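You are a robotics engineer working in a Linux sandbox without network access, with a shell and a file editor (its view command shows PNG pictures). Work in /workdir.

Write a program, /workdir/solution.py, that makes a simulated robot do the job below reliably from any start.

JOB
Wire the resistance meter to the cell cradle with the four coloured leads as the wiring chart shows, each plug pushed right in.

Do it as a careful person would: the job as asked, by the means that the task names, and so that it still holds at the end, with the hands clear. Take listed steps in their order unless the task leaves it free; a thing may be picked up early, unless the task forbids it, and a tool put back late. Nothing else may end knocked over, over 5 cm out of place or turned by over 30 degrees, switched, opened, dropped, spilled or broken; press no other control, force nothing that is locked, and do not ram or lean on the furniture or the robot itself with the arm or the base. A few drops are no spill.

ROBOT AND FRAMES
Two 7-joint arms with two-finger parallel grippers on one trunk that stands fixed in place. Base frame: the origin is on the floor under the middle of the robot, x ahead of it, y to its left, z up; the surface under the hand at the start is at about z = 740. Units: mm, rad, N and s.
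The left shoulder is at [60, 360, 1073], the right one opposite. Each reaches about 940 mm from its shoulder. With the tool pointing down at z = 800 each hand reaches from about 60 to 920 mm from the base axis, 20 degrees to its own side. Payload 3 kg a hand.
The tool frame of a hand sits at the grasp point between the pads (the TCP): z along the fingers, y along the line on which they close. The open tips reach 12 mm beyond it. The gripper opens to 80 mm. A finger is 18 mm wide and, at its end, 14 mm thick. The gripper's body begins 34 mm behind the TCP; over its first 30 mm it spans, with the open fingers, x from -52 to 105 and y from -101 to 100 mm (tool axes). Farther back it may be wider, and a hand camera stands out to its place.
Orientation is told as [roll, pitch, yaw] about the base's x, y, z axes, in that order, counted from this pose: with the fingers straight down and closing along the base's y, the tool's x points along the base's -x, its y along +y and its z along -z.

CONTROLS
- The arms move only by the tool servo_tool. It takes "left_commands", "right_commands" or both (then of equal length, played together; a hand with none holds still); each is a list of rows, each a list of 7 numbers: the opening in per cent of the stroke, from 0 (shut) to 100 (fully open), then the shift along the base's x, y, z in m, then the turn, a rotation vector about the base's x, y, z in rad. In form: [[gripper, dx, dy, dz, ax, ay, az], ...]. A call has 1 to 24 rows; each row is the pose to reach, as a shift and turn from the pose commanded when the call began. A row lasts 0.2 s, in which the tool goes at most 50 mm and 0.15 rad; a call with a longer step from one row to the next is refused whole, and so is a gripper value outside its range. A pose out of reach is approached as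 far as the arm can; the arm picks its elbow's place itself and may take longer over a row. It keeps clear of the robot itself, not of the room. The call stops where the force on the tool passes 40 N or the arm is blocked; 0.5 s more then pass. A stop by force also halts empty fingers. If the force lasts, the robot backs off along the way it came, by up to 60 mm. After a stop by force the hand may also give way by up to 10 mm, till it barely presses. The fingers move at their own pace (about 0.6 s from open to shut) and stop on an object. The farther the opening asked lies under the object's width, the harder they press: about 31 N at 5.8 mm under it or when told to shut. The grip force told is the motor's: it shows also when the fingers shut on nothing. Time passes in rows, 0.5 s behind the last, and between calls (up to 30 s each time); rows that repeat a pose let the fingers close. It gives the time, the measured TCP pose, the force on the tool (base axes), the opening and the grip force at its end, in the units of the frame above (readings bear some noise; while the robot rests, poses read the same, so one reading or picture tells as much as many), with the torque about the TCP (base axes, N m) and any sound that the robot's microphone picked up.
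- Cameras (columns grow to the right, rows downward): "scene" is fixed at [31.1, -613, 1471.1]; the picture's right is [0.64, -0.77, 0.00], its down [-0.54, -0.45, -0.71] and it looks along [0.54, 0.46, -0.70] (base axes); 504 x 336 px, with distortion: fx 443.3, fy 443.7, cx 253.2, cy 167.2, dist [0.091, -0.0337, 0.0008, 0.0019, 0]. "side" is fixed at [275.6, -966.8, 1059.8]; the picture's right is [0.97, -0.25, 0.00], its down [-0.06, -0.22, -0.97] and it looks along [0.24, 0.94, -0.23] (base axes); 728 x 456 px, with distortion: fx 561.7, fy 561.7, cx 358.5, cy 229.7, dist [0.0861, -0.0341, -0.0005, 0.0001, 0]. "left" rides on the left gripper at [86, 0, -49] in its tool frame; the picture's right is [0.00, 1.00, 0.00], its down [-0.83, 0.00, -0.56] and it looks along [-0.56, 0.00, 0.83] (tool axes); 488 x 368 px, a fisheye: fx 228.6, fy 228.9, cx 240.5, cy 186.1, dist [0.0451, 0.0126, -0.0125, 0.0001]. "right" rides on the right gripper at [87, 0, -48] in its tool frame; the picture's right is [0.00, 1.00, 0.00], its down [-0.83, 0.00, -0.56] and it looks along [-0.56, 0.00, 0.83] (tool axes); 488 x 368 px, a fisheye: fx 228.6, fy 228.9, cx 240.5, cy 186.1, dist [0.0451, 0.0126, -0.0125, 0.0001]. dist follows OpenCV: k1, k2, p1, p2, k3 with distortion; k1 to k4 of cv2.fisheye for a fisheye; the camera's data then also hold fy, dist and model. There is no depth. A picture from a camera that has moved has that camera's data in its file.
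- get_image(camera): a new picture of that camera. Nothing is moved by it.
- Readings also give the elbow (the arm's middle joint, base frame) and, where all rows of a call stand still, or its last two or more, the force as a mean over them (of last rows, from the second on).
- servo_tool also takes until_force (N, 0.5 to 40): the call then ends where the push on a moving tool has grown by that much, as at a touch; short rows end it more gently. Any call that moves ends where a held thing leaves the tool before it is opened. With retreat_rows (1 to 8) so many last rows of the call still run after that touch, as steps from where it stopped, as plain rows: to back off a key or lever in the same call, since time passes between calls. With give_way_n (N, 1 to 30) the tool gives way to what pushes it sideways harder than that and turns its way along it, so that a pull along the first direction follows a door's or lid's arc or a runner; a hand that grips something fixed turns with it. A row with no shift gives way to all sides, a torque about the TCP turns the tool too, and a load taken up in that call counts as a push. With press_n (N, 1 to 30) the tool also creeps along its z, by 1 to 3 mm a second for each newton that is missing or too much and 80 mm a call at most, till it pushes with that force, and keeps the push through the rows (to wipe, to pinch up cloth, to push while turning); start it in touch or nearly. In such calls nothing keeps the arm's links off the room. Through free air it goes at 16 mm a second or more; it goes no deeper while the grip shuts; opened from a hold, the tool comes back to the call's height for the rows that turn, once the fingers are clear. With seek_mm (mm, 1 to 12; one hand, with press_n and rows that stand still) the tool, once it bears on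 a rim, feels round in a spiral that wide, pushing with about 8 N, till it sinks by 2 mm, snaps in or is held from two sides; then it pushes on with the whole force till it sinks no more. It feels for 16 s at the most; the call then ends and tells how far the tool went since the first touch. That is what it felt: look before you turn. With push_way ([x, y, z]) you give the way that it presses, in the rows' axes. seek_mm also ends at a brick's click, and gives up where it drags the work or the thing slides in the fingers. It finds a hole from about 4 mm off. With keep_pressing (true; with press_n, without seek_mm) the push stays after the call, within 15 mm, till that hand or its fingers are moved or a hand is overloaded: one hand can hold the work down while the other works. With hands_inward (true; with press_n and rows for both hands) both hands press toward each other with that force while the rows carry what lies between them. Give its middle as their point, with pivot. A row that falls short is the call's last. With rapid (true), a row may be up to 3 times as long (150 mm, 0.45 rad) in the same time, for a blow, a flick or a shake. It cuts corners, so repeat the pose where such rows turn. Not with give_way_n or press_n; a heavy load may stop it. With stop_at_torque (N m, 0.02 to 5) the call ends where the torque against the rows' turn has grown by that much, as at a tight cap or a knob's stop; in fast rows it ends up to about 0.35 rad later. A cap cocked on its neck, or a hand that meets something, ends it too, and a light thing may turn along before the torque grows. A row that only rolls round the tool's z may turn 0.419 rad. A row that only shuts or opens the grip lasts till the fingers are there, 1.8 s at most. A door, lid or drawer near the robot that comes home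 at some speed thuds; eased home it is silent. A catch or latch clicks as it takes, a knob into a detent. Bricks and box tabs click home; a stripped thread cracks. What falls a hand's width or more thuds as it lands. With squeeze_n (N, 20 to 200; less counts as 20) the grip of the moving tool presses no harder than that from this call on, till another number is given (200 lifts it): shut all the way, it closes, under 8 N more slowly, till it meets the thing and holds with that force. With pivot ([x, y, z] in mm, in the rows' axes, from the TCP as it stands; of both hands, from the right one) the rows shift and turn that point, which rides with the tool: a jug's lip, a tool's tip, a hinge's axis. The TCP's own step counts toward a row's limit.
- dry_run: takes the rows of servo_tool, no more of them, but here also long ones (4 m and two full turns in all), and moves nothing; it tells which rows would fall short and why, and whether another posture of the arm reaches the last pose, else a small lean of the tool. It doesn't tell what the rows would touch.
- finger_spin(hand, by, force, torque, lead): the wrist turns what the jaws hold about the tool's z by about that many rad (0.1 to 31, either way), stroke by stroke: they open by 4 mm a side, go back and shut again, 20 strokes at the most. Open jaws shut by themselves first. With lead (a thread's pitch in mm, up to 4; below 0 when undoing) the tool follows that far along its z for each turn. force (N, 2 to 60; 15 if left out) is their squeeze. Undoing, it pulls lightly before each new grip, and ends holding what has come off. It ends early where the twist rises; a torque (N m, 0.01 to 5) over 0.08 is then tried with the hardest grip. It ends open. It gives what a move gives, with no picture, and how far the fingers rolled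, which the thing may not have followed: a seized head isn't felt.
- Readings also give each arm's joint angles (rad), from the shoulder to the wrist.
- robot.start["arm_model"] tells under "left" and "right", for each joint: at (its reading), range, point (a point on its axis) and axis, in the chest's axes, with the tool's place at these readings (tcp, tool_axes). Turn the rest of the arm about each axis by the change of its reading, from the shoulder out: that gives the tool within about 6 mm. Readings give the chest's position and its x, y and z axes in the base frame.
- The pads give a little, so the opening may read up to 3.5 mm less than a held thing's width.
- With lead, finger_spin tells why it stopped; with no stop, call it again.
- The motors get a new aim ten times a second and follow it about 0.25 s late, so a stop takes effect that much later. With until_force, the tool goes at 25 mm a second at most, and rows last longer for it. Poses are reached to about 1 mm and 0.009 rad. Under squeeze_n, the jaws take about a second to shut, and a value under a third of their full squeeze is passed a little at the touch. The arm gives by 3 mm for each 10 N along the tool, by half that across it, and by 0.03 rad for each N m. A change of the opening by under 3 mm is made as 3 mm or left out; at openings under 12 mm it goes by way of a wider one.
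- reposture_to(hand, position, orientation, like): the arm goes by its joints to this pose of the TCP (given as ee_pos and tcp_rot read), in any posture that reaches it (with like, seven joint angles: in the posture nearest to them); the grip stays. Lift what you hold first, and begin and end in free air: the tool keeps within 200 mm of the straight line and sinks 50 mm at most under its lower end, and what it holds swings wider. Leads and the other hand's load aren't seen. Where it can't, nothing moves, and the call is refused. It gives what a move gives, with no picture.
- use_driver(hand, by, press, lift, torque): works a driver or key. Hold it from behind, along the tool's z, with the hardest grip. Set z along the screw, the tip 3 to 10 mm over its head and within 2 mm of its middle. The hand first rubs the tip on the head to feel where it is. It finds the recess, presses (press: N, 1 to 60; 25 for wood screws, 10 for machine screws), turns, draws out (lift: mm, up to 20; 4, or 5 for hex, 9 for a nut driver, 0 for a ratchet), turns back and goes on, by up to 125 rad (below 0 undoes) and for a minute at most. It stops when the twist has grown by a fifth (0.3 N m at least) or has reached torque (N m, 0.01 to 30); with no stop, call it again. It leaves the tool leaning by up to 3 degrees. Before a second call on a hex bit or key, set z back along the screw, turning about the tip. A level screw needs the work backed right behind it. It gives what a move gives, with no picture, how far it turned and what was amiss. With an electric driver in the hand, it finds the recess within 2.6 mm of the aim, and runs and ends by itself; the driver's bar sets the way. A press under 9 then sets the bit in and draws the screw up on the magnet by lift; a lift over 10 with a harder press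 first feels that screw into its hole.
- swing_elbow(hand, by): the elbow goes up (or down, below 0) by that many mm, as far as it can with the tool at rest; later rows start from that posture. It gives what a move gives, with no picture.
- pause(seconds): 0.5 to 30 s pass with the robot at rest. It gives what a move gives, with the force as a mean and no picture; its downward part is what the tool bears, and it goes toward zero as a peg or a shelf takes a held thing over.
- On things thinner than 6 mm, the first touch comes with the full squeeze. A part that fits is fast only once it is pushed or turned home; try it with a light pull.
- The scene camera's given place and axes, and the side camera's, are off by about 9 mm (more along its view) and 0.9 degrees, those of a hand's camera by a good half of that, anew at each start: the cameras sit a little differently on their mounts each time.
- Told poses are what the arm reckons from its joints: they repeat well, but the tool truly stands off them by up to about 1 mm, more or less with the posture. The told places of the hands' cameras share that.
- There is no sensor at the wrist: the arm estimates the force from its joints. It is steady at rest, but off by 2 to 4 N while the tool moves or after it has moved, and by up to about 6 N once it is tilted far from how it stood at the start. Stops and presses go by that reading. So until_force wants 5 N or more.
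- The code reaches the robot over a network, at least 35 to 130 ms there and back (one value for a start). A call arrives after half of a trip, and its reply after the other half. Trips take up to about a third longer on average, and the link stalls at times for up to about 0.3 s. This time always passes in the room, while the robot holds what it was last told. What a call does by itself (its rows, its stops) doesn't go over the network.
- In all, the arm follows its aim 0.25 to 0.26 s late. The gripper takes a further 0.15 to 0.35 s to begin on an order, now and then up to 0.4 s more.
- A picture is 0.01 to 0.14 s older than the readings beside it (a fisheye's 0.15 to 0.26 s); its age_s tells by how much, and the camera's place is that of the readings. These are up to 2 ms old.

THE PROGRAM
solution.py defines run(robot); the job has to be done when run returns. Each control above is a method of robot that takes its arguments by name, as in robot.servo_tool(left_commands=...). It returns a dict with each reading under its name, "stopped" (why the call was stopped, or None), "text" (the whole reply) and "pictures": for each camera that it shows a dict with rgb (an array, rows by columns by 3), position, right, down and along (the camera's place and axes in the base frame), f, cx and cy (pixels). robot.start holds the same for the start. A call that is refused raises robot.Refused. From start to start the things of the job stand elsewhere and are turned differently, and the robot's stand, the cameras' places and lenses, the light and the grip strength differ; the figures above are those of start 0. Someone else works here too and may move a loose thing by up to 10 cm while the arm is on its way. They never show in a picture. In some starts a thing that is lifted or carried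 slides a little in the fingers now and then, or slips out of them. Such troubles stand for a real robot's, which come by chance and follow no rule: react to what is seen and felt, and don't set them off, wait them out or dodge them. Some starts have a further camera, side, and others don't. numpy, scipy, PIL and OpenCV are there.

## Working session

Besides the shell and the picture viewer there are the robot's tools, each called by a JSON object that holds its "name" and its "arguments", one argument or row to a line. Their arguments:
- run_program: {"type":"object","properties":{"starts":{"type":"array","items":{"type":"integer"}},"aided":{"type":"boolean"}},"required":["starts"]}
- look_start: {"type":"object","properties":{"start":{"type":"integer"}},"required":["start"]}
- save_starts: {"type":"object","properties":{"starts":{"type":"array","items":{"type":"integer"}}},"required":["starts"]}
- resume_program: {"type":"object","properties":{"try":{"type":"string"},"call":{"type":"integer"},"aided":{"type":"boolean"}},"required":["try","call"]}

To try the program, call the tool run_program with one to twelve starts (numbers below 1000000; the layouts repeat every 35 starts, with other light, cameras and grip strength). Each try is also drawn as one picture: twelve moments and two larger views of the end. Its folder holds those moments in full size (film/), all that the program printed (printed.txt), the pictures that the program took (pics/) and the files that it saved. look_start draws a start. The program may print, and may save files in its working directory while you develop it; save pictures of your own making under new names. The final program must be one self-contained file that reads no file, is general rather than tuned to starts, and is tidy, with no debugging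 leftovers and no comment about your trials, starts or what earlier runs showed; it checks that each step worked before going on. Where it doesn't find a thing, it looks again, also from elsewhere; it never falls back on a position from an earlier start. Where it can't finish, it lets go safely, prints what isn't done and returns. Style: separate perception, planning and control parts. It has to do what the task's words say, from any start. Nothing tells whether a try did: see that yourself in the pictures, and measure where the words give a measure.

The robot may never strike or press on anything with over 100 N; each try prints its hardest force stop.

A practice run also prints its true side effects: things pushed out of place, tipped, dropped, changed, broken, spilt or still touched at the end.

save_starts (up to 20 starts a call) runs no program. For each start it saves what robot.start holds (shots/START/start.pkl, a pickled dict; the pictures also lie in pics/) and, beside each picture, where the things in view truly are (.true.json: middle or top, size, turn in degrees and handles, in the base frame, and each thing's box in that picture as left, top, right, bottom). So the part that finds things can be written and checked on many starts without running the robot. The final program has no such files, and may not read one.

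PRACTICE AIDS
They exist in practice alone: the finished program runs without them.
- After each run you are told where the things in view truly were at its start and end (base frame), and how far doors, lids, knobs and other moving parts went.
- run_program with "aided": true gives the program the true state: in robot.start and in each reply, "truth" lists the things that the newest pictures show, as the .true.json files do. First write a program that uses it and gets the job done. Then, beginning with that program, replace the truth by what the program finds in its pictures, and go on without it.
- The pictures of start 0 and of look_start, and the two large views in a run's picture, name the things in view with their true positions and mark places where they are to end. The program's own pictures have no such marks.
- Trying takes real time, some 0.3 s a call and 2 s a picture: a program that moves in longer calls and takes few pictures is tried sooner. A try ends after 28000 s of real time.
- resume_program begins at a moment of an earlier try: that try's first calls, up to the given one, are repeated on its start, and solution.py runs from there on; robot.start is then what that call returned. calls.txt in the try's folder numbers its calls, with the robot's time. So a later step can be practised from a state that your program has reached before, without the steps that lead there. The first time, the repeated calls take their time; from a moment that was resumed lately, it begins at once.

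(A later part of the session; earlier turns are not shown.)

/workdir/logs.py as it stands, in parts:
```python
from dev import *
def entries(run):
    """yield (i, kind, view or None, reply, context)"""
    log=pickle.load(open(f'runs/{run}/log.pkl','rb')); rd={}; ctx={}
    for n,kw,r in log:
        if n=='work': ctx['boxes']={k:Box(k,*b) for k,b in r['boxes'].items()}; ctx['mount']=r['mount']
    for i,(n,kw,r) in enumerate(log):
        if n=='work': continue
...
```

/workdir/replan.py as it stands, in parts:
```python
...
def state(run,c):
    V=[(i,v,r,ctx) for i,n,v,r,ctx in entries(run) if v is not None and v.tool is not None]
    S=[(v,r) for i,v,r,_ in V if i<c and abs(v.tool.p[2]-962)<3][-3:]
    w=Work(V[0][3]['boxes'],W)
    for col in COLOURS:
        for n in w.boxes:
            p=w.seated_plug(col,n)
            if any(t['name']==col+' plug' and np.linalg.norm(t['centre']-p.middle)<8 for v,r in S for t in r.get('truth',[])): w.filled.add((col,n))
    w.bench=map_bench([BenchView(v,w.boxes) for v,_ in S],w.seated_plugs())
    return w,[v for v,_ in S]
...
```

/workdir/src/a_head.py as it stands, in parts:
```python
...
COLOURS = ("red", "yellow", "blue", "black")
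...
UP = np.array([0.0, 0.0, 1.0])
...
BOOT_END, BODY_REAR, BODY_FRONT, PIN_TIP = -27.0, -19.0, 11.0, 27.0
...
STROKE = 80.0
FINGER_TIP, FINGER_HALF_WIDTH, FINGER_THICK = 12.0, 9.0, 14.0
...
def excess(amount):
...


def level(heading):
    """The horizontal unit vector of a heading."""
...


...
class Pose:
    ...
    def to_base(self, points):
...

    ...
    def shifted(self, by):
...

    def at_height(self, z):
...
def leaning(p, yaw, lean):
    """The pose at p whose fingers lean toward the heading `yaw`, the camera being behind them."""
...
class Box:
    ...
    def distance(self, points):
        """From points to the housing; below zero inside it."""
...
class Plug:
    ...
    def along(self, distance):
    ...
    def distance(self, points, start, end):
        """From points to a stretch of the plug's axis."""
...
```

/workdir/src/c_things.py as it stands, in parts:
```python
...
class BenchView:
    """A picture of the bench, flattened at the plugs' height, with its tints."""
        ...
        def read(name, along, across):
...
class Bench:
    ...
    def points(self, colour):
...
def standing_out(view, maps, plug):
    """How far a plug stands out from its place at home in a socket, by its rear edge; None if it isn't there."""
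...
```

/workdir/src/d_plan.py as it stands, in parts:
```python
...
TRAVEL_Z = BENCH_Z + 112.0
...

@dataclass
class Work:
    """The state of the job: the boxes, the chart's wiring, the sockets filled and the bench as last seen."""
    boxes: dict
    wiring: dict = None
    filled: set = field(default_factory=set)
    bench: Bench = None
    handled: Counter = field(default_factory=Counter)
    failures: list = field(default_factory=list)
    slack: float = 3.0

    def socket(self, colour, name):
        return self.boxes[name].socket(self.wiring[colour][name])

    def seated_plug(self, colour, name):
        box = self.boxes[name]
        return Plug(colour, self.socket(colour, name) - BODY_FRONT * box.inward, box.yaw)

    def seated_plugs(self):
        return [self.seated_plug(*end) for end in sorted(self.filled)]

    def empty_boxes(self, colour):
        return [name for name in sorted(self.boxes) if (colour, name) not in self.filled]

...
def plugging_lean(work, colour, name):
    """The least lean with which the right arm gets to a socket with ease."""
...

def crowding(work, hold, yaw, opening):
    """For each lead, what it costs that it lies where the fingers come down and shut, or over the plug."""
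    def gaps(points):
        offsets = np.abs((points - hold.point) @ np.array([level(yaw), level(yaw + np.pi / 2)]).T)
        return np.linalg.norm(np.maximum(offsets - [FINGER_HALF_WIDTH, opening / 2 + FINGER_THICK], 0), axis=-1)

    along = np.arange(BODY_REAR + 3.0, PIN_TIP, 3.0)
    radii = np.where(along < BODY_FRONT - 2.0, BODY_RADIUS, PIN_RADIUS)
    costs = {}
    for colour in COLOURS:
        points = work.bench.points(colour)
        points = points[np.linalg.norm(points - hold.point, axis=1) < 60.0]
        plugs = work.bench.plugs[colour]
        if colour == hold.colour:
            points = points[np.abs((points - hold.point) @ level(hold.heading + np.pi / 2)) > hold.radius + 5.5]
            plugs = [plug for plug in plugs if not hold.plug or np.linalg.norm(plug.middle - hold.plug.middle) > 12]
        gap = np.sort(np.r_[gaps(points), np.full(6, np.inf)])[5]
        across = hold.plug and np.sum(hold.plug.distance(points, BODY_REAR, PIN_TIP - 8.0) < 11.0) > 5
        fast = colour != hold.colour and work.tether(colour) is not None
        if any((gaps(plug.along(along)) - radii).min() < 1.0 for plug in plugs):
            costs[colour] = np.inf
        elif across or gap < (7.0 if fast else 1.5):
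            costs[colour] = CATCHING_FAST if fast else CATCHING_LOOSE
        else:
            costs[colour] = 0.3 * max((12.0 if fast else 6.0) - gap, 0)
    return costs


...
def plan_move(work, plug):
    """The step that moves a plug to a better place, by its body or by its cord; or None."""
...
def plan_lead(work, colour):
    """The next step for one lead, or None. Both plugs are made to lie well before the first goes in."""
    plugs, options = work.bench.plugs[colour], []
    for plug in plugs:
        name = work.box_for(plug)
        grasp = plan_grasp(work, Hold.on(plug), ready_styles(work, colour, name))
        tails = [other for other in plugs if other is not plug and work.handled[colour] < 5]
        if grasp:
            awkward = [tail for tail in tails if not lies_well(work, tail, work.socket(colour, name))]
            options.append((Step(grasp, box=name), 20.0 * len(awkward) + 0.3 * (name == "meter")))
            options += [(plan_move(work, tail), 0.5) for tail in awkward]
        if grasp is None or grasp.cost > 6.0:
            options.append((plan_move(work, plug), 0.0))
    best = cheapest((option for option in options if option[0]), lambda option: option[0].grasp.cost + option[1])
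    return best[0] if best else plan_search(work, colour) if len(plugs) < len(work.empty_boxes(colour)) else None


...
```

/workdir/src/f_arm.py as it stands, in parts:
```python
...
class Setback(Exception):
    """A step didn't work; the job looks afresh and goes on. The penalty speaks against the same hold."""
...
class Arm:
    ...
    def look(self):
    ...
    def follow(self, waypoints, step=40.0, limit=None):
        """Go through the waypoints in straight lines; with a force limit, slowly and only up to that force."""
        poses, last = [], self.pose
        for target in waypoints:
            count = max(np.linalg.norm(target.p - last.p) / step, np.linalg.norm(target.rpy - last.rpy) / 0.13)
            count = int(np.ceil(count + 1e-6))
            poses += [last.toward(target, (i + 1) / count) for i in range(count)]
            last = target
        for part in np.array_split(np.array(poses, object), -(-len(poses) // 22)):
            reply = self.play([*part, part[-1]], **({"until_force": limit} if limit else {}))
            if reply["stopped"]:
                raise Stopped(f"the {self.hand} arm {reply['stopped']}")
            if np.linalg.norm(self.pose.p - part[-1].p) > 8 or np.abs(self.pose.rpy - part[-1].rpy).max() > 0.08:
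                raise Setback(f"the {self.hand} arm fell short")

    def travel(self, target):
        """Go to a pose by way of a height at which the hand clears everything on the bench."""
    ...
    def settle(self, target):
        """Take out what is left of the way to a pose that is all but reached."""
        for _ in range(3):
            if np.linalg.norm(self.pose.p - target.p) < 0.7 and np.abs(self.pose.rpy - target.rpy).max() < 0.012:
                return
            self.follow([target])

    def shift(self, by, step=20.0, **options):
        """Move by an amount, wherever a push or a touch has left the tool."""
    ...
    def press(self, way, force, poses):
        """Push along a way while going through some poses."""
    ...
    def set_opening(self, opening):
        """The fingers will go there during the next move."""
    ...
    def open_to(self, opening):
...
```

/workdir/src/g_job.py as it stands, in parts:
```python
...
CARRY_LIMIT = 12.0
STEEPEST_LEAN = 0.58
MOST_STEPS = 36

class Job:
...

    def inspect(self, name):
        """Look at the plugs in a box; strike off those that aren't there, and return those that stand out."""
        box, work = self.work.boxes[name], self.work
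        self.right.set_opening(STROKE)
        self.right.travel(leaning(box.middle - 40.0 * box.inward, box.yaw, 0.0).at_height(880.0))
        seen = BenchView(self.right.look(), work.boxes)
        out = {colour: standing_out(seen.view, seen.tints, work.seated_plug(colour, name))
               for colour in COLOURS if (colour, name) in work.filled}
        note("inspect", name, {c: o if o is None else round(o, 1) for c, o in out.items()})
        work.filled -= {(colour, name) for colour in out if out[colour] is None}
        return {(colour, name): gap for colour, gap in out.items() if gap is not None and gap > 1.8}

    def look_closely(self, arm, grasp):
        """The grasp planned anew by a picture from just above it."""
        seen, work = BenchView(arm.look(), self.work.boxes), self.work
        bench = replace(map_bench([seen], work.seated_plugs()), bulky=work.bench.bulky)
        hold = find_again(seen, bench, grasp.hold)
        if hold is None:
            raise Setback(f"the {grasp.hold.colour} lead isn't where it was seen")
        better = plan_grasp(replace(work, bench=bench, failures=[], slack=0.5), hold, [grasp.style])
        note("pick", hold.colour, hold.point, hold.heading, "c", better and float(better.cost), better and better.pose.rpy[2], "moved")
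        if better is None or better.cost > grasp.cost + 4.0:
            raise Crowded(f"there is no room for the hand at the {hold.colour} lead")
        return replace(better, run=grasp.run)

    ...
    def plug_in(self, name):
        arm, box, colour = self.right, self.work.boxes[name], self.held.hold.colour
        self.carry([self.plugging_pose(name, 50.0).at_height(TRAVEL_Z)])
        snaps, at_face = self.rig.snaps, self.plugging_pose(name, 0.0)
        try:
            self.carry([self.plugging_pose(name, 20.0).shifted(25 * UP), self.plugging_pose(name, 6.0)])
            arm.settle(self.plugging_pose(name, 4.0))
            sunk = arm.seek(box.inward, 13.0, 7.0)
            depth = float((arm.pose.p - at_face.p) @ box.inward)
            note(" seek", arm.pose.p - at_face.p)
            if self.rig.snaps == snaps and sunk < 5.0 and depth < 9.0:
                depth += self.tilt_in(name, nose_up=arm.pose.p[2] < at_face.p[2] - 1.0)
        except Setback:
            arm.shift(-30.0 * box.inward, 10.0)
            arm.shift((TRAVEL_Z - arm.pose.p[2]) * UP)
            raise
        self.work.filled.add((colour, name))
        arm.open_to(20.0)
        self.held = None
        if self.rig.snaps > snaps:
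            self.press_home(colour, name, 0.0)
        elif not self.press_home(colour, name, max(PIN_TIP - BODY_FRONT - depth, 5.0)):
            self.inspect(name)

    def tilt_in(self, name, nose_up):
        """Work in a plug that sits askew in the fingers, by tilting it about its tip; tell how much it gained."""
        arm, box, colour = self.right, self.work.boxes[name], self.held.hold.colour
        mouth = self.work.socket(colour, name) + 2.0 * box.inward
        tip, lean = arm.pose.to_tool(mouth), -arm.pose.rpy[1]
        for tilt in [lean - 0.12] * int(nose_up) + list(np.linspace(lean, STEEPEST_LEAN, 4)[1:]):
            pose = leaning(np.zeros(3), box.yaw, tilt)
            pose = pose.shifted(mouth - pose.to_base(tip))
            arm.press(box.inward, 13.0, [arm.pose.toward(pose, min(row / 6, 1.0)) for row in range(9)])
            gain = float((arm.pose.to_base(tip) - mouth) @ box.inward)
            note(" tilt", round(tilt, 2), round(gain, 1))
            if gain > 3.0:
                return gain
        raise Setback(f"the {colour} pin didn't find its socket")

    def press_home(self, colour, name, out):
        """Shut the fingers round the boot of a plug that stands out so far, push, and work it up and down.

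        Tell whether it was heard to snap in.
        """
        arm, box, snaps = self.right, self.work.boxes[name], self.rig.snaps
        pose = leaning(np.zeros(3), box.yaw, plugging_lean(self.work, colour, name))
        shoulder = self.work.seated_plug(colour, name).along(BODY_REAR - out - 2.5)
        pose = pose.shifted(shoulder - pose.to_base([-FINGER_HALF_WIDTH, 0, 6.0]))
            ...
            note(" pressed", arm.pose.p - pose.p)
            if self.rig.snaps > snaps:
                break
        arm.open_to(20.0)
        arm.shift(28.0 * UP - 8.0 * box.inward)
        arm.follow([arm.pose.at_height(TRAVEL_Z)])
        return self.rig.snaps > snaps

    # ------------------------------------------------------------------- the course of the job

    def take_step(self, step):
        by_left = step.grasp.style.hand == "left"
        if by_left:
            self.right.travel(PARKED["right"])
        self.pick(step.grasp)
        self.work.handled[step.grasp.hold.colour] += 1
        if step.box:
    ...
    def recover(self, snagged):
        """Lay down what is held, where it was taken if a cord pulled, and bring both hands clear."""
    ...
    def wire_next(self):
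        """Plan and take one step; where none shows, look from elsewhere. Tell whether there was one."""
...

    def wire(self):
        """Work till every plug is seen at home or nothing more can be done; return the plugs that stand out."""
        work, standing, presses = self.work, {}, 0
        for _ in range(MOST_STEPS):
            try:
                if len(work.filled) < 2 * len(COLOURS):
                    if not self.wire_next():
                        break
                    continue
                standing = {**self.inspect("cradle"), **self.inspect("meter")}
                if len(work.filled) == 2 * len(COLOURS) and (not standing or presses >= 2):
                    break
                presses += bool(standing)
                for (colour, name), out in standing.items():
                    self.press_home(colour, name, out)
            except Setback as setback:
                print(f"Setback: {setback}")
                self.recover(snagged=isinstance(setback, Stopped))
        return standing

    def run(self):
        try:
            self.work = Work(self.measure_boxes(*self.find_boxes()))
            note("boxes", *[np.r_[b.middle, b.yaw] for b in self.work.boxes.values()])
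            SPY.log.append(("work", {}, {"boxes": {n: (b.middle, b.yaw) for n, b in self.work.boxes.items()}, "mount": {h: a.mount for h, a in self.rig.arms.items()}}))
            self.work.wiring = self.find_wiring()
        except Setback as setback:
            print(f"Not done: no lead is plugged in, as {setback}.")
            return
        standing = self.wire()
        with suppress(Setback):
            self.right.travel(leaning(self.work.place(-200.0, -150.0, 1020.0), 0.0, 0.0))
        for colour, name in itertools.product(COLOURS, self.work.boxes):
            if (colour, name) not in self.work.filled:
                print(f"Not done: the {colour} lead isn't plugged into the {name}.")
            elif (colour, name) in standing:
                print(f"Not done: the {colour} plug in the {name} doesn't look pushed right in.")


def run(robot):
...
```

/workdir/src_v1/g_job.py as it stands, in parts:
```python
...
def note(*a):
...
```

```bash
cd /workdir && python replan.py 018_start50:64:red 018_start50:82:red 018_start50:102:red 018_start50:119:red 018_start50:136:red 018_start50:154:red 018_start50:171:red 018_start50:188:red 018_start50:205:red
```

```text
018_start50:64:red 1 red right cord c8.9 [0.45 2.97] None (37, array([572., -75.]), np.float64(1.57)) 0.9s
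018_start50:82:red 1 red right cord c7.9 [-0.25  2.73] None (39, array([560., -90.]), np.float64(1.33)) 0.6s
018_start50:102:red 1 red right cord c7.7 [-0.25  1.96] None (33, array([554., -78.]), np.float64(1.27)) 0.4s
018_start50:119:red 1 red right cord c7.9 [-0.25  1.9 ] None (39, array([547., -84.]), np.float64(1.24)) 0.5s
018_start50:136:red 1 red right cord c8.0 [-0.25  1.73] None (40, array([573., -78.]), np.float64(1.73)) 0.6s
018_start50:154:red 1 red right cord c7.9 [-0.25  2.31] None (38, array([567., -78.]), np.float64(1.61)) 0.6s
018_start50:171:red 1 red right cord c8.1 [-0.25  2.15] None (44, array([554., -90.]), np.float64(1.45)) 0.5s
018_start50:188:red 1 red right cord c7.7 [-0.25  1.88] None (33, array([579., -72.]), np.float64(1.88)) 0.4s
018_start50:205:red 1 red right plug c0.0 [-0.2  2.3] meter None 0.0s
```

View /workdir/v/a.png

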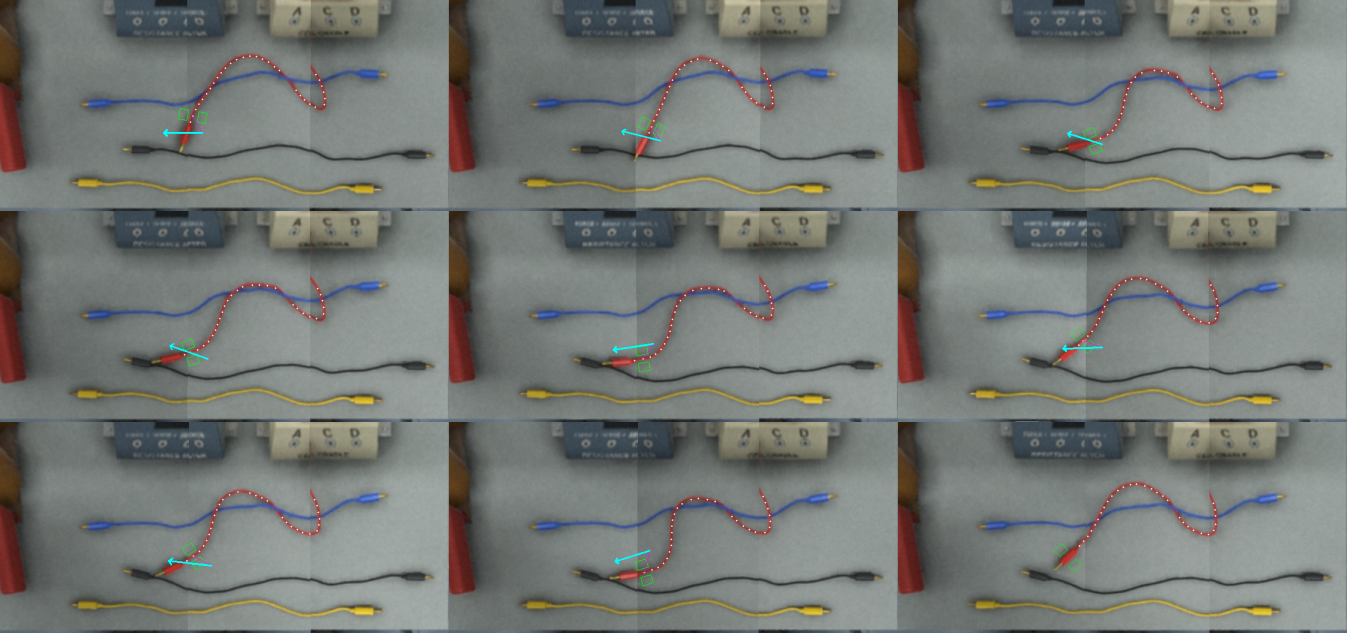

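```bash
cd /workdir && for r in runs/01[3468]_*; do echo -n "$(basename $r):$(grep -c 'heard.*snap' $r/notes.txt) "; done; echo; python replan.py 018_start58:38:blue 018_start58:48:blue 018_start58:90:blue 018_start58:139 018_start58:164:red 018_start58:181:red 018_start58:197:red 018_start58:212:red 018_start58:228:red
```

```text
013_start18:8 013_start2:8 013_start23:8 013_start27:8 013_start31:7 013_start8:8 014_start13:8 014_start18:8 014_start2:8 014_start31:8 014_start33:8 014_start6:8 016_start11:8 016_start15:8 016_start21:8 016_start4:8 016_start5:8 016_start8:8 018_start21:8 018_start39:8 018_start50:8 018_start58:8 018_start62:7 018_start69:8 
018_start58:38:blue 0 blue left plug c8.5 [0.45 1.47] None (5, array([618., -20.]), np.float64(0.95)) 0.5s
018_start58:48:blue 0 blue left plug c8.5 [0.45 1.47] None (5, array([612., -14.]), np.float64(0.95)) 0.5s
018_start58:90:blue 1 blue right plug c0.0 [-0.2  0.1] meter None 0.0s
018_start58:139 2 red right plug c1.2 [-0.2  -1.66] cradle None 1.2s
018_start58:164:red 3 red right cord c10.6 [-0.25  1.14] None (87, array([554., -85.]), np.float64(0.74)) 0.9s
018_start58:181:red 3 red right cord c9.2 [-0.25  0.4 ] None (73, array([547., -55.]), np.float64(0.4)) 0.9s
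018_start58:197:red 3 red right cord c9.1 [-0.25  0.38] None (70, array([553., -49.]), np.float64(0.38)) 1.0s
018_start58:212:red 3 red right cord c9.3 [-0.25  0.43] None (72, array([553., -55.]), np.float64(0.43)) 0.9s
018_start58:228:red 3 red right cord c9.2 [-0.25  0.41] None (74, array([553., -55.]), np.float64(0.41)) 0.9s
```

View /workdir/v/a.png

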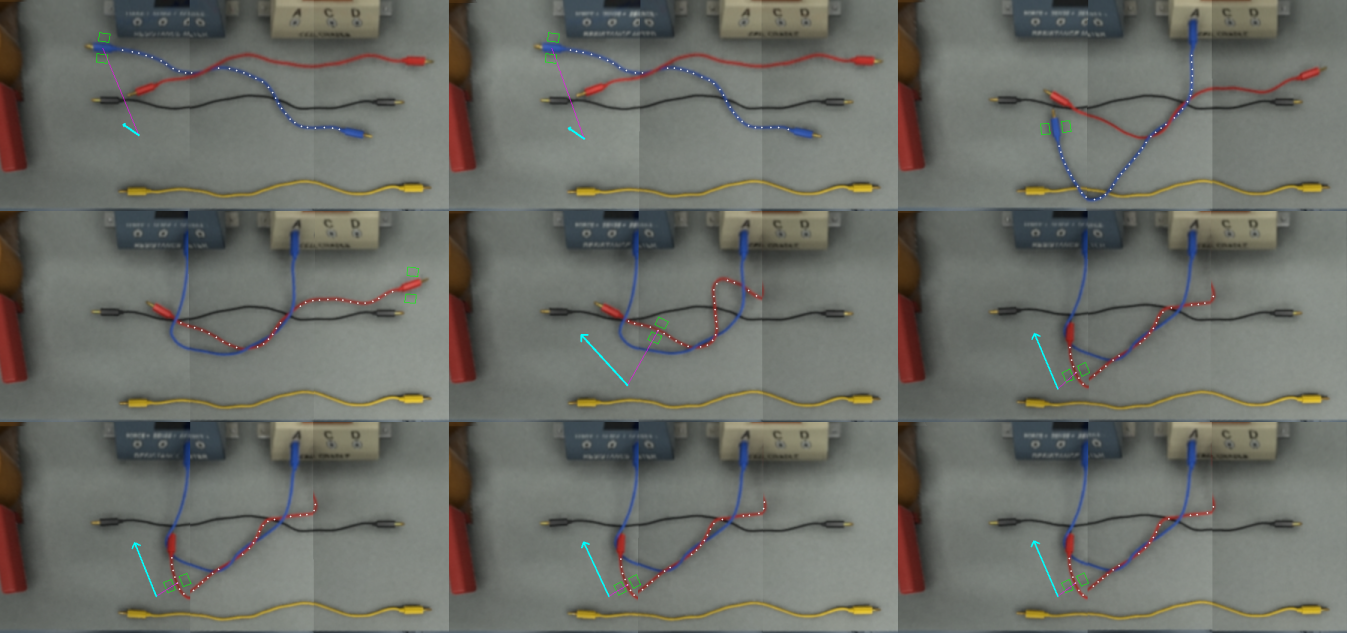

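```bash
cd /workdir && cp -r src src_v3 && python - <<'EOF'
import re
def sub(path, old, new):
    s=open(path).read()
    assert s.count(old)==1,(path,old,s.count(old))
    open(path,'w').write(s.replace(old,new))

# --- planning
sub('src/d_plan.py','''@dataclass
class Work:
    """The state of the job: the boxes, the chart's wiring, the sockets filled and the bench as last seen."""
    boxes: dict
    wiring: dict = None
    filled: set = field(default_factory=set)
''','''@dataclass
class Seat:
    """What is known of a plug in a socket: how far it stands out, whether it snapped in, how often it was pressed."""
    gap: float
    snapped: bool
    presses: int = 0

    @property
    def home(self):
        return self.gap < (1.5 if self.snapped else 0.5)

    @property
    def wants_press(self):
        return not (self.snapped and self.home) and self.presses < 4


@dataclass
class Work:
    """The state of the job: the boxes, the chart's wiring, the seats by colour and box, and the bench as last seen."""
    boxes: dict
    wiring: dict = None
    filled: dict = field(default_factory=dict)
''')
sub('src/d_plan.py','''        across = hold.plug and np.sum(hold.plug.distance(points, BODY_REAR, PIN_TIP - 8.0) < 11.0) > 5
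''','''        across = hold.plug and lies_across(points, hold.plug)
''')
sub('src/d_plan.py','''def crowding(work''','''def lies_across(points, plug):
    """Whether a cord's points lie on both sides of a plug."""
    sides = (points[plug.distance(points, BODY_REAR, BODY_FRONT) < 14.0] - plug.middle) @ level(plug.heading + np.pi / 2)
    return min(np.sum(sides > 3.0), np.sum(sides < -3.0)) > 3


def crowding(work''')
sub('src/d_plan.py','''            options.append((plan_move(work, plug), 0.0))''','''            options.append((plan_move(work, plug), excess(work.handled[colour] - 1.0)))''')

# --- control
sub('src/f_arm.py','''        """Go through the waypoints in straight lines; with a force limit, slowly and only up to that force."""
        poses, last = [], self.pose
''','''        """Go through the waypoints in straight lines; with a force limit, slowly and only up to that force."""
        for way in (waypoints, waypoints[-1:]):
            self.stream(way, step, limit)
            if self.is_at(waypoints[-1], 8.0, 0.08):
                return
        raise Setback(f"the {self.hand} arm fell short")

    def is_at(self, target, distance, angle):
        return np.linalg.norm(self.pose.p - target.p) < distance and np.abs(self.pose.rpy - target.rpy).max() < angle

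    def stream(self, waypoints, step, limit):
        poses, last = [], self.pose
''')
sub('src/f_arm.py','''            if np.linalg.norm(self.pose.p - part[-1].p) > 8 or np.abs(self.pose.rpy - part[-1].rpy).max() > 0.08:
                raise Setback(f"the {self.hand} arm fell short")
''','''            if not self.is_at(part[-1], 20.0, 0.15):
                raise Setback(f"the {self.hand} arm fell short")
''')
sub('src/f_arm.py','''            if np.linalg.norm(self.pose.p - target.p) < 0.7 and np.abs(self.pose.rpy - target.rpy).max() < 0.012:
''','''            if self.is_at(target, 0.7, 0.012):
''')

# --- job
s=open('src/g_job.py').read()
a=s.index('    def inspect(self, name):'); b=s.index('    def look_closely')
s=s[:a]+'''    def inspect(self, name):
        """Look at the plugs in a box; note how far each stands out, and strike off those that aren't there."""
        box, work = self.work.boxes[name], self.work
        self.right.set_opening(STROKE)
        self.right.travel(leaning(box.middle - 40.0 * box.inward, box.yaw, 0.0).at_height(880.0))
        seen = BenchView(self.right.look(), work.boxes)
        for colour in [colour for colour in COLOURS if (colour, name) in work.filled]:
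            gap = standing_out(seen.view, seen.tints, work.seated_plug(colour, name))
            note("inspect", name, colour, gap)
            if gap is None:
                del work.filled[colour, name]
            else:
                work.filled[colour, name].gap = gap

'''+s[b:]
a=s.index('        self.work.filled.add((colour, name))'); b=s.index('    def tilt_in')
s=s[:a]+'''        snapped = self.rig.snaps > snaps
        self.work.filled[colour, name] = Seat(0.0 if snapped else max(PIN_TIP - BODY_FRONT - depth, 5.0), snapped)
        arm.open_to(20.0)
        self.held = None
        self.press_home(colour, name)

'''+s[b:]
a=s.index('    def press_home'); b=s.index('    # ------------------------------------------------------------------- the course')
s=s[:a]+'''    def press_home(self, colour, name):
        """Shut the fingers round the boot of a plug in its socket, push, and work it up and down till it snaps in."""
        arm, box, seat, snaps = self.right, self.work.boxes[name], self.work.filled[colour, name], self.rig.snaps
        seat.presses += 1
        pose = leaning(np.zeros(3), box.yaw, plugging_lean(self.work, colour, name))
        shoulder = self.work.seated_plug(colour, name).along(BODY_REAR - excess(seat.gap) - 2.5)
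        pose = pose.shifted(shoulder - pose.to_base([-FINGER_HALF_WIDTH, 0, 6.0]))
        arm.set_opening(20.0)
        if arm.pose.p[2] > pose.p[2] + 20.0:
            arm.travel(pose.at_height(TRAVEL_Z))
            arm.follow([pose], limit=CARRY_LIMIT)
        else:
            arm.follow([pose], step=10.0)
        arm.settle(pose)
        arm.open_to(0.0)
        note(" boot", arm.opening)
        if arm.opening < 1.0:
            del self.work.filled[colour, name]
            raise Setback(f"the {colour} plug isn't in its socket")
        firm = not (seat.snapped and seat.home)
        sweep = (0, 0, 1, 2, 3, 4, 5, 4, 3, 2, 1, 0, -1, -2, -1, 0) if firm else (0, 0, 0, 1, 2, 1, 0, 0)
        for force in (28.0, 30.0) if firm else (20.0,):
            arm.press(box.inward, force, [arm.pose.shifted(rise * UP) for rise in sweep])
            note(" pressed", arm.pose.p - pose.p)
            if self.rig.snaps > snaps:
                seat.gap, seat.snapped = 0.0, True
                break
        arm.open_to(20.0)
        arm.shift(28.0 * UP - 8.0 * box.inward)
        arm.follow([arm.pose.at_height(TRAVEL_Z)])

    def secure(self, names):
        """Look at the plugs in some boxes and press those in doubt. Tell whether all were found as they should be."""
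        work, count = self.work, len(self.work.filled)
        for name in sorted(names):
            self.inspect(name)
        doubtful = [end for end, seat in work.filled.items() if seat.wants_press]
        for colour, name in doubtful:
            self.press_home(colour, name)
        return not doubtful and len(work.filled) == count

'''+s[b:]
a=s.index('    def wire(self):'); b=s.index('    def run(self):')
s=s[:a]+'''    def wire(self):
        """Work till every plug is seen at home or nothing more can be done."""
        work = self.work
        for _ in range(MOST_STEPS):
            try:
                in_doubt = {name for (_, name), seat in work.filled.items() if seat.wants_press}
                if in_doubt:
                    self.secure(in_doubt)
                elif any(map(work.empty_boxes, COLOURS)):
                    if not self.wire_next():
                        return
                elif self.secure(work.boxes):
                    return
            except Setback as setback:
                print(f"Setback: {setback}")
                self.recover(snagged=isinstance(setback, Stopped))

'''+s[b:]
s=s.replace("        standing = self.wire()\n","        self.wire()\n").replace("            elif (colour, name) in standing:\n","            elif not self.work.filled[colour, name].home:\n").replace("MOST_STEPS = 36","MOST_STEPS = 50")
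open('src/g_job.py','w').write(s)
sub('replan.py',"w.filled.add((col,n))","w.filled[col,n]=Seat(0.0,True)")
EOF
./build.sh; cat odd.py; python replan.py 018_start50:64:red 018_start50:82:red 018_start50:102:red 018_start50:119:red 018_start50:136:red 018_start50:154:red 018_start50:171:red 018_start50:188:red
```

```text
import sys,re,subprocess,glob
runs=[r for a in sys.argv[1:] for r in sorted(x[5:] for x in glob.glob(f'runs/{a}*'))]
out=subprocess.run(['python','brief.py',*runs],capture_output=True,text=True).stdout
line=''
for l in out.split('\n'):
    if l.startswith('=='): print(line); line=''; print(l); continue
    if 'boxes' in l: continue
    if 'inspect' in l:
        v=[float(x) for x in re.findall(r": (-?[\d.]+)",l)]
        if v and max(v)<1.0 and 'None' not in l: line+=f' I{max(v)}'; continue
    m=re.match(r'STEP (\d+) (\w+) right plug ([\d.]+) .*? (cradle|meter) \|',l)
    if m and '<snap>' in l and 'DOWN' not in l and 'TILT' not in l and 'thud' not in l and float(m[3])<4 and l.count(' p')<=2 and 'seek:' not in l:
        line+=f' {m[1]}{m[2][:3]}>{m[4][0]}'; continue
    if line: print('  ',line); line=''
    print(l.replace('STEP ','').replace(' None','').replace(' 742.7','').replace('right ','R ').replace('left ','L ')[:170])
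print('  ',line)
018_start50:64:red 1 red right plug c0.0 [-0.2   2.83] meter None 0.0s
018_start50:82:red 1 red right cord c7.9 [-0.25  2.73] None (39, array([560., -90.]), np.float64(1.33)) 0.7s
018_start50:102:red 1 red right cord c7.7 [-0.25  1.96] None (33, array([554., -78.]), np.float64(1.27)) 0.4s
018_start50:119:red 1 red right cord c7.9 [-0.25  1.9 ] None (39, array([547., -84.]), np.float64(1.24)) 0.6s
018_start50:136:red 1 red right cord c8.0 [-0.25  1.73] None (40, array([573., -78.]), np.float64(1.73)) 0.6s
018_start50:154:red 1 red right plug c0.6 [-0.2  2.4] meter None 0.0s
018_start50:171:red 1 red right plug c1.7 [-0.2   2.54] meter None 0.0s
018_start50:188:red 1 red right cord c7.7 [-0.25  1.88] None (33, array([579., -72.]), np.float64(1.88)) 0.4s
```

```bash
cd /workdir && python - <<'EOF'
def sub(path, old, new):
    s=open(path).read()
    assert s.count(old)==1,(path,old,s.count(old))
    open(path,'w').write(s.replace(old,new))
sub('src/d_plan.py','''    sides = (points[plug.distance(points, BODY_REAR, BODY_FRONT) < 14.0] - plug.middle) @ level(plug.heading + np.pi / 2)
''','''    near = points[plug.distance(points, BODY_REAR, BODY_FRONT - 6.0) < 14.0]
    sides = (near - plug.middle) @ level(plug.heading + np.pi / 2)
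''')
sub('src/g_job.py','''            note("inspect", name, colour, gap)
''','')
sub('src/g_job.py','''                work.filled[colour, name].gap = gap
''','''                work.filled[colour, name].gap = gap
        note("inspect", name, {c: round(work.filled[c, name].gap, 1) if (c, name) in work.filled else None for c in COLOURS})
''')
EOF
./build.sh; python replan.py 018_start50:82:red 018_start50:102:red; cat src/b_calib.py
```

```text
018_start50:82:red 1 red right cord c7.9 [-0.25  2.73] None (39, array([560., -90.]), np.float64(1.33)) 0.7s
018_start50:102:red 1 red right cord c7.7 [-0.25  1.96] None (33, array([554., -78.]), np.float64(1.27)) 0.4s

# ======================================================================= perception

def log_grey(view):
    return np.log(view.rgb.mean(-1) + 12.0)


def edge_offsets(image, uv, normals, reach):
    """Along each normal, where the image rises most steeply, and by how much per pixel."""
    steps = np.arange(-reach, reach + 0.01, 0.25)
    line = uv[:, None] + steps[:, None] * normals[:, None]
    slope = sample(image, line + 0.8 * normals[:, None]) - sample(image, line - 0.8 * normals[:, None])
    top = slope.max(1)
    near_top = np.abs(steps - steps[slope.argmax(1)][:, None]) < 1.6
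    weight = np.clip(slope - 0.6 * top[:, None], 0, None) * near_top + 1e-9
    return (weight * steps).sum(1) / weight.sum(1), top / 1.6


# ----------------------------------------------------------------------- the camera's mount

def pad_outline(opening, side):
    """Points on four edges of a finger's black pad, the edges' directions and the pad's middle."""
    outer, inner = side * (opening / 2 + PAD_THICK), side * (opening / 2 + 2.0)
    corners = np.array([[PAD_NEAR, inner, PAD_TIP], [PAD_NEAR, outer, PAD_TIP], [PAD_NEAR, outer, PAD_ROOT],
                        [PAD_FAR, outer, PAD_ROOT], [PAD_FAR, inner, PAD_ROOT]])
    shares = np.linspace(0.2, 0.8, 7)[:, None]
    points = np.vstack([a + shares * (b - a) for a, b in zip(corners, corners[1:])])
    return points, np.repeat(unit(np.diff(corners, axis=0)), len(shares), 0), corners.mean(0)


def find_pad_edges(view):
    """The pads' edges in a picture of the empty hand: tool points, their pixels, the edges' normals."""
    grey = cv2.GaussianBlur(view.rgb.mean(-1), (0, 0), 0.7)
    dark = np.log(grey + 12.0)
    shifts = np.stack(np.meshgrid(np.arange(-24.0, 25), np.arange(-24.0, 25)), -1).reshape(-1, 1, 2)
    found = []
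    for side in (-1, 1):
        points, along, middle = pad_outline(view.opening, side)
        uv = view.project(view.tool.to_base(points))
        normals = unit(view.project(view.tool.to_base(points + along)) - uv)[:, ::-1] * [1, -1]
        normals *= np.sign(((uv - view.project(view.tool.to_base(middle))) * normals).sum(1))[:, None]
        inside, outside = sample(dark, uv + shifts - 2 * normals), sample(dark, uv + shifts + 2 * normals)
        score = np.clip(outside - inside, -0.3, 0.6).mean(1) - 0.3 * inside.std(1)
        uv = uv + shifts[score.argmax()]
        offsets, slope = edge_offsets(grey, uv, normals, 3.0)
        good = (slope > 5.0) & (score.max() > 0.15)
        found.append((points[good], (uv + offsets[:, None] * normals)[good], normals[good]))
    return tuple(np.vstack(part) for part in zip(*found))


def fit_mount(told, pad_views, socket_views, boxes):
    """Fit a hand camera's mount, and with it the boxes, to the pads and sockets that it saw.

    pad_views holds (view, pad edges); socket_views holds (view, box name, socket index, pixel).
    """
    names = sorted({name for _, name, _, _ in socket_views})

    def unpack(x):
        return {name: Box(name, x[6 + 4 * i:9 + 4 * i], x[9 + 4 * i]) for i, name in enumerate(names)}

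    def misses(x):
        fitted = unpack(x)
        out = [(x[:3] - told[:3]) / 6.0, (x[3:6] - told[3:]) / 0.012]
        for view, (points, uv, normals) in pad_views:
            miss = view.mount(x[:6]).project(view.tool.to_base(points)) - uv
            out.append((miss * normals).sum(1) / 0.8)
        for view, name, index, uv in socket_views:
            out.append((view.mount(x[:6]).project(fitted[name].socket(index)) - uv) / 0.5)
        out.append([(box.middle[2] - SOCKET_Z) / 1.5 for box in fitted.values()])
        return np.concatenate(out)

    start = np.concatenate([told] + [np.r_[boxes[name].middle, boxes[name].yaw] for name in names])
    scale = np.r_[[1, 1, 1, 0.01, 0.01, 0.01], [1, 1, 1, 0.01] * len(names)]
    x = least_squares(misses, start, loss="soft_l1", x_scale=scale).x
    misses(x)
    return x[:6], {**boxes, **unpack(x)}


# ----------------------------------------------------------------------- the boxes

def frame_scores(view, plane, step):
    """How much each place of a level plane looks like the middle of the orange frame on the cradle."""
    rgb = np.log(view.look_up(plane) + 12.0)
    orange = ((rgb[..., 0] - 0.5 * (rgb[..., 1] + rgb[..., 2])) * view.shows(plane)).astype(np.float32)
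    x, y = np.meshgrid(*(np.arange(-h - 13, h + 13.1, step) for h in FRAME_HALF), indexing="ij")
    sides = []
    for across, along, half, length in ((x, y, *FRAME_HALF), (y, x, *FRAME_HALF[::-1])):
        for sign in (-1, 1):
            bands = [((np.abs(sign * across - half - d) <= 3) & (np.abs(along) < length - 8)).astype(np.float32)
                     for d in (0, -10, 10)]
            on, within, beyond = (cv2.filter2D(orange, -1, b / b.sum(), borderType=cv2.BORDER_CONSTANT)
                                  for b in bands)
            sides.append(np.where(within < 0.4, on - np.maximum(within, beyond), 0.0))
    return np.clip(np.sort(sides, 0)[:3].mean(0), 0.0, 0.25)


def find_cradle_roughly(views):
    """The cradle where the views agree on its frame, or None."""
    step = 2.0
    plane = grid((450.0, 1050.0), (-700.0, 300.0), FRAME_Z, step)
    scores = [frame_scores(view, plane, step) for view in views]
    agreed = sum(ndimage.maximum_filter(score, 31) for score in scores)
    total = np.where(agreed > 0.8 * agreed.max(),
                     sum(score * (0.2 if view.tool is None else 1.0) for view, score in zip(views, scores)), 0.0)
    if agreed.max() < 0.1:
        return None
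    x, y, _ = plane[np.unravel_index(total.argmax(), total.shape)]
    return Box("cradle", np.array([x - FRAME_BEHIND_FACE, y, SOCKET_Z]), 0.0)


def socket_scores(view, centres, left):
    """How much each place on an upright face looks like a socket: a dark hole in a light ring."""
    turn = np.arange(8) * np.pi / 4
    circle = np.cos(turn)[:, None] * left + np.sin(turn)[:, None] * UP
    grey = log_grey(view)
    hole = view.look_up(centres[..., None, :] + 0.9 * circle[::2], grey).mean(-1)
    ring = view.look_up(centres[..., None, :] + 4.8 * circle, grey)
    return np.where(view.shows(centres), ring.mean(-1) - hole - 1.2 * ring.std(-1), 0.0)


def find_socket_row(view, guess, reach):
    """The box whose four sockets lie within reach (x, y) of the guess, or None."""
    margin = 2 * SOCKET_PITCH
    x, y = guess.middle[:2]
    plane = grid((x - reach[0], x + reach[0]), (y - reach[1] - margin, y + reach[1] + margin), SOCKET_Z, 1.0)
    score = ndimage.maximum_filter(np.clip(socket_scores(view, plane, guess.left), -0.1, 0.6), 3)
    best = (0.0, None)
    for yaw in guess.yaw + np.arange(-0.24, 0.25, 0.02):
        row = np.sort([ndimage.shift(score, -np.round(level(yaw + np.pi / 2)[:2] * SOCKET_PITCH * k), order=0)
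                       for k in (-1.5, -0.5, 0.5, 1.5)], 0)
        total = row.mean(0) + row[0]
        at = np.unravel_index(total.argmax(), total.shape)
        if total[at] > best[0]:
            best = (total[at], Box(guess.name, plane[at], yaw))
    return best[1] if best[0] > 0.2 else None


def find_socket_pixels(view, box):
    """(index, pixel) of each empty socket of the box that the picture shows clearly."""
    out = []
    steps = np.arange(-6.0, 6.1, 0.5)
    offsets = steps[:, None, None] * box.left + steps[None, :, None] * UP
    grey = view.rgb.mean(-1)
    for index in range(4):
        places = box.socket(index) + offsets
        score = socket_scores(view, places, box.left)
        centre = places[np.unravel_index(score.argmax(), score.shape)]
        if score.max() < 0.12 or not view.shows(centre + offsets).all():
            continue
        disc = offsets[np.linalg.norm(offsets, axis=-1) < 4.2]
        for _ in range(4):
            values = view.look_up(centre + disc, grey)
            weight = np.clip(np.percentile(values, 55) - values, 0, None) + 1e-9
            centre = centre + weight @ disc / weight.sum()
        out.append((index, view.project(centre)))
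    return out
```

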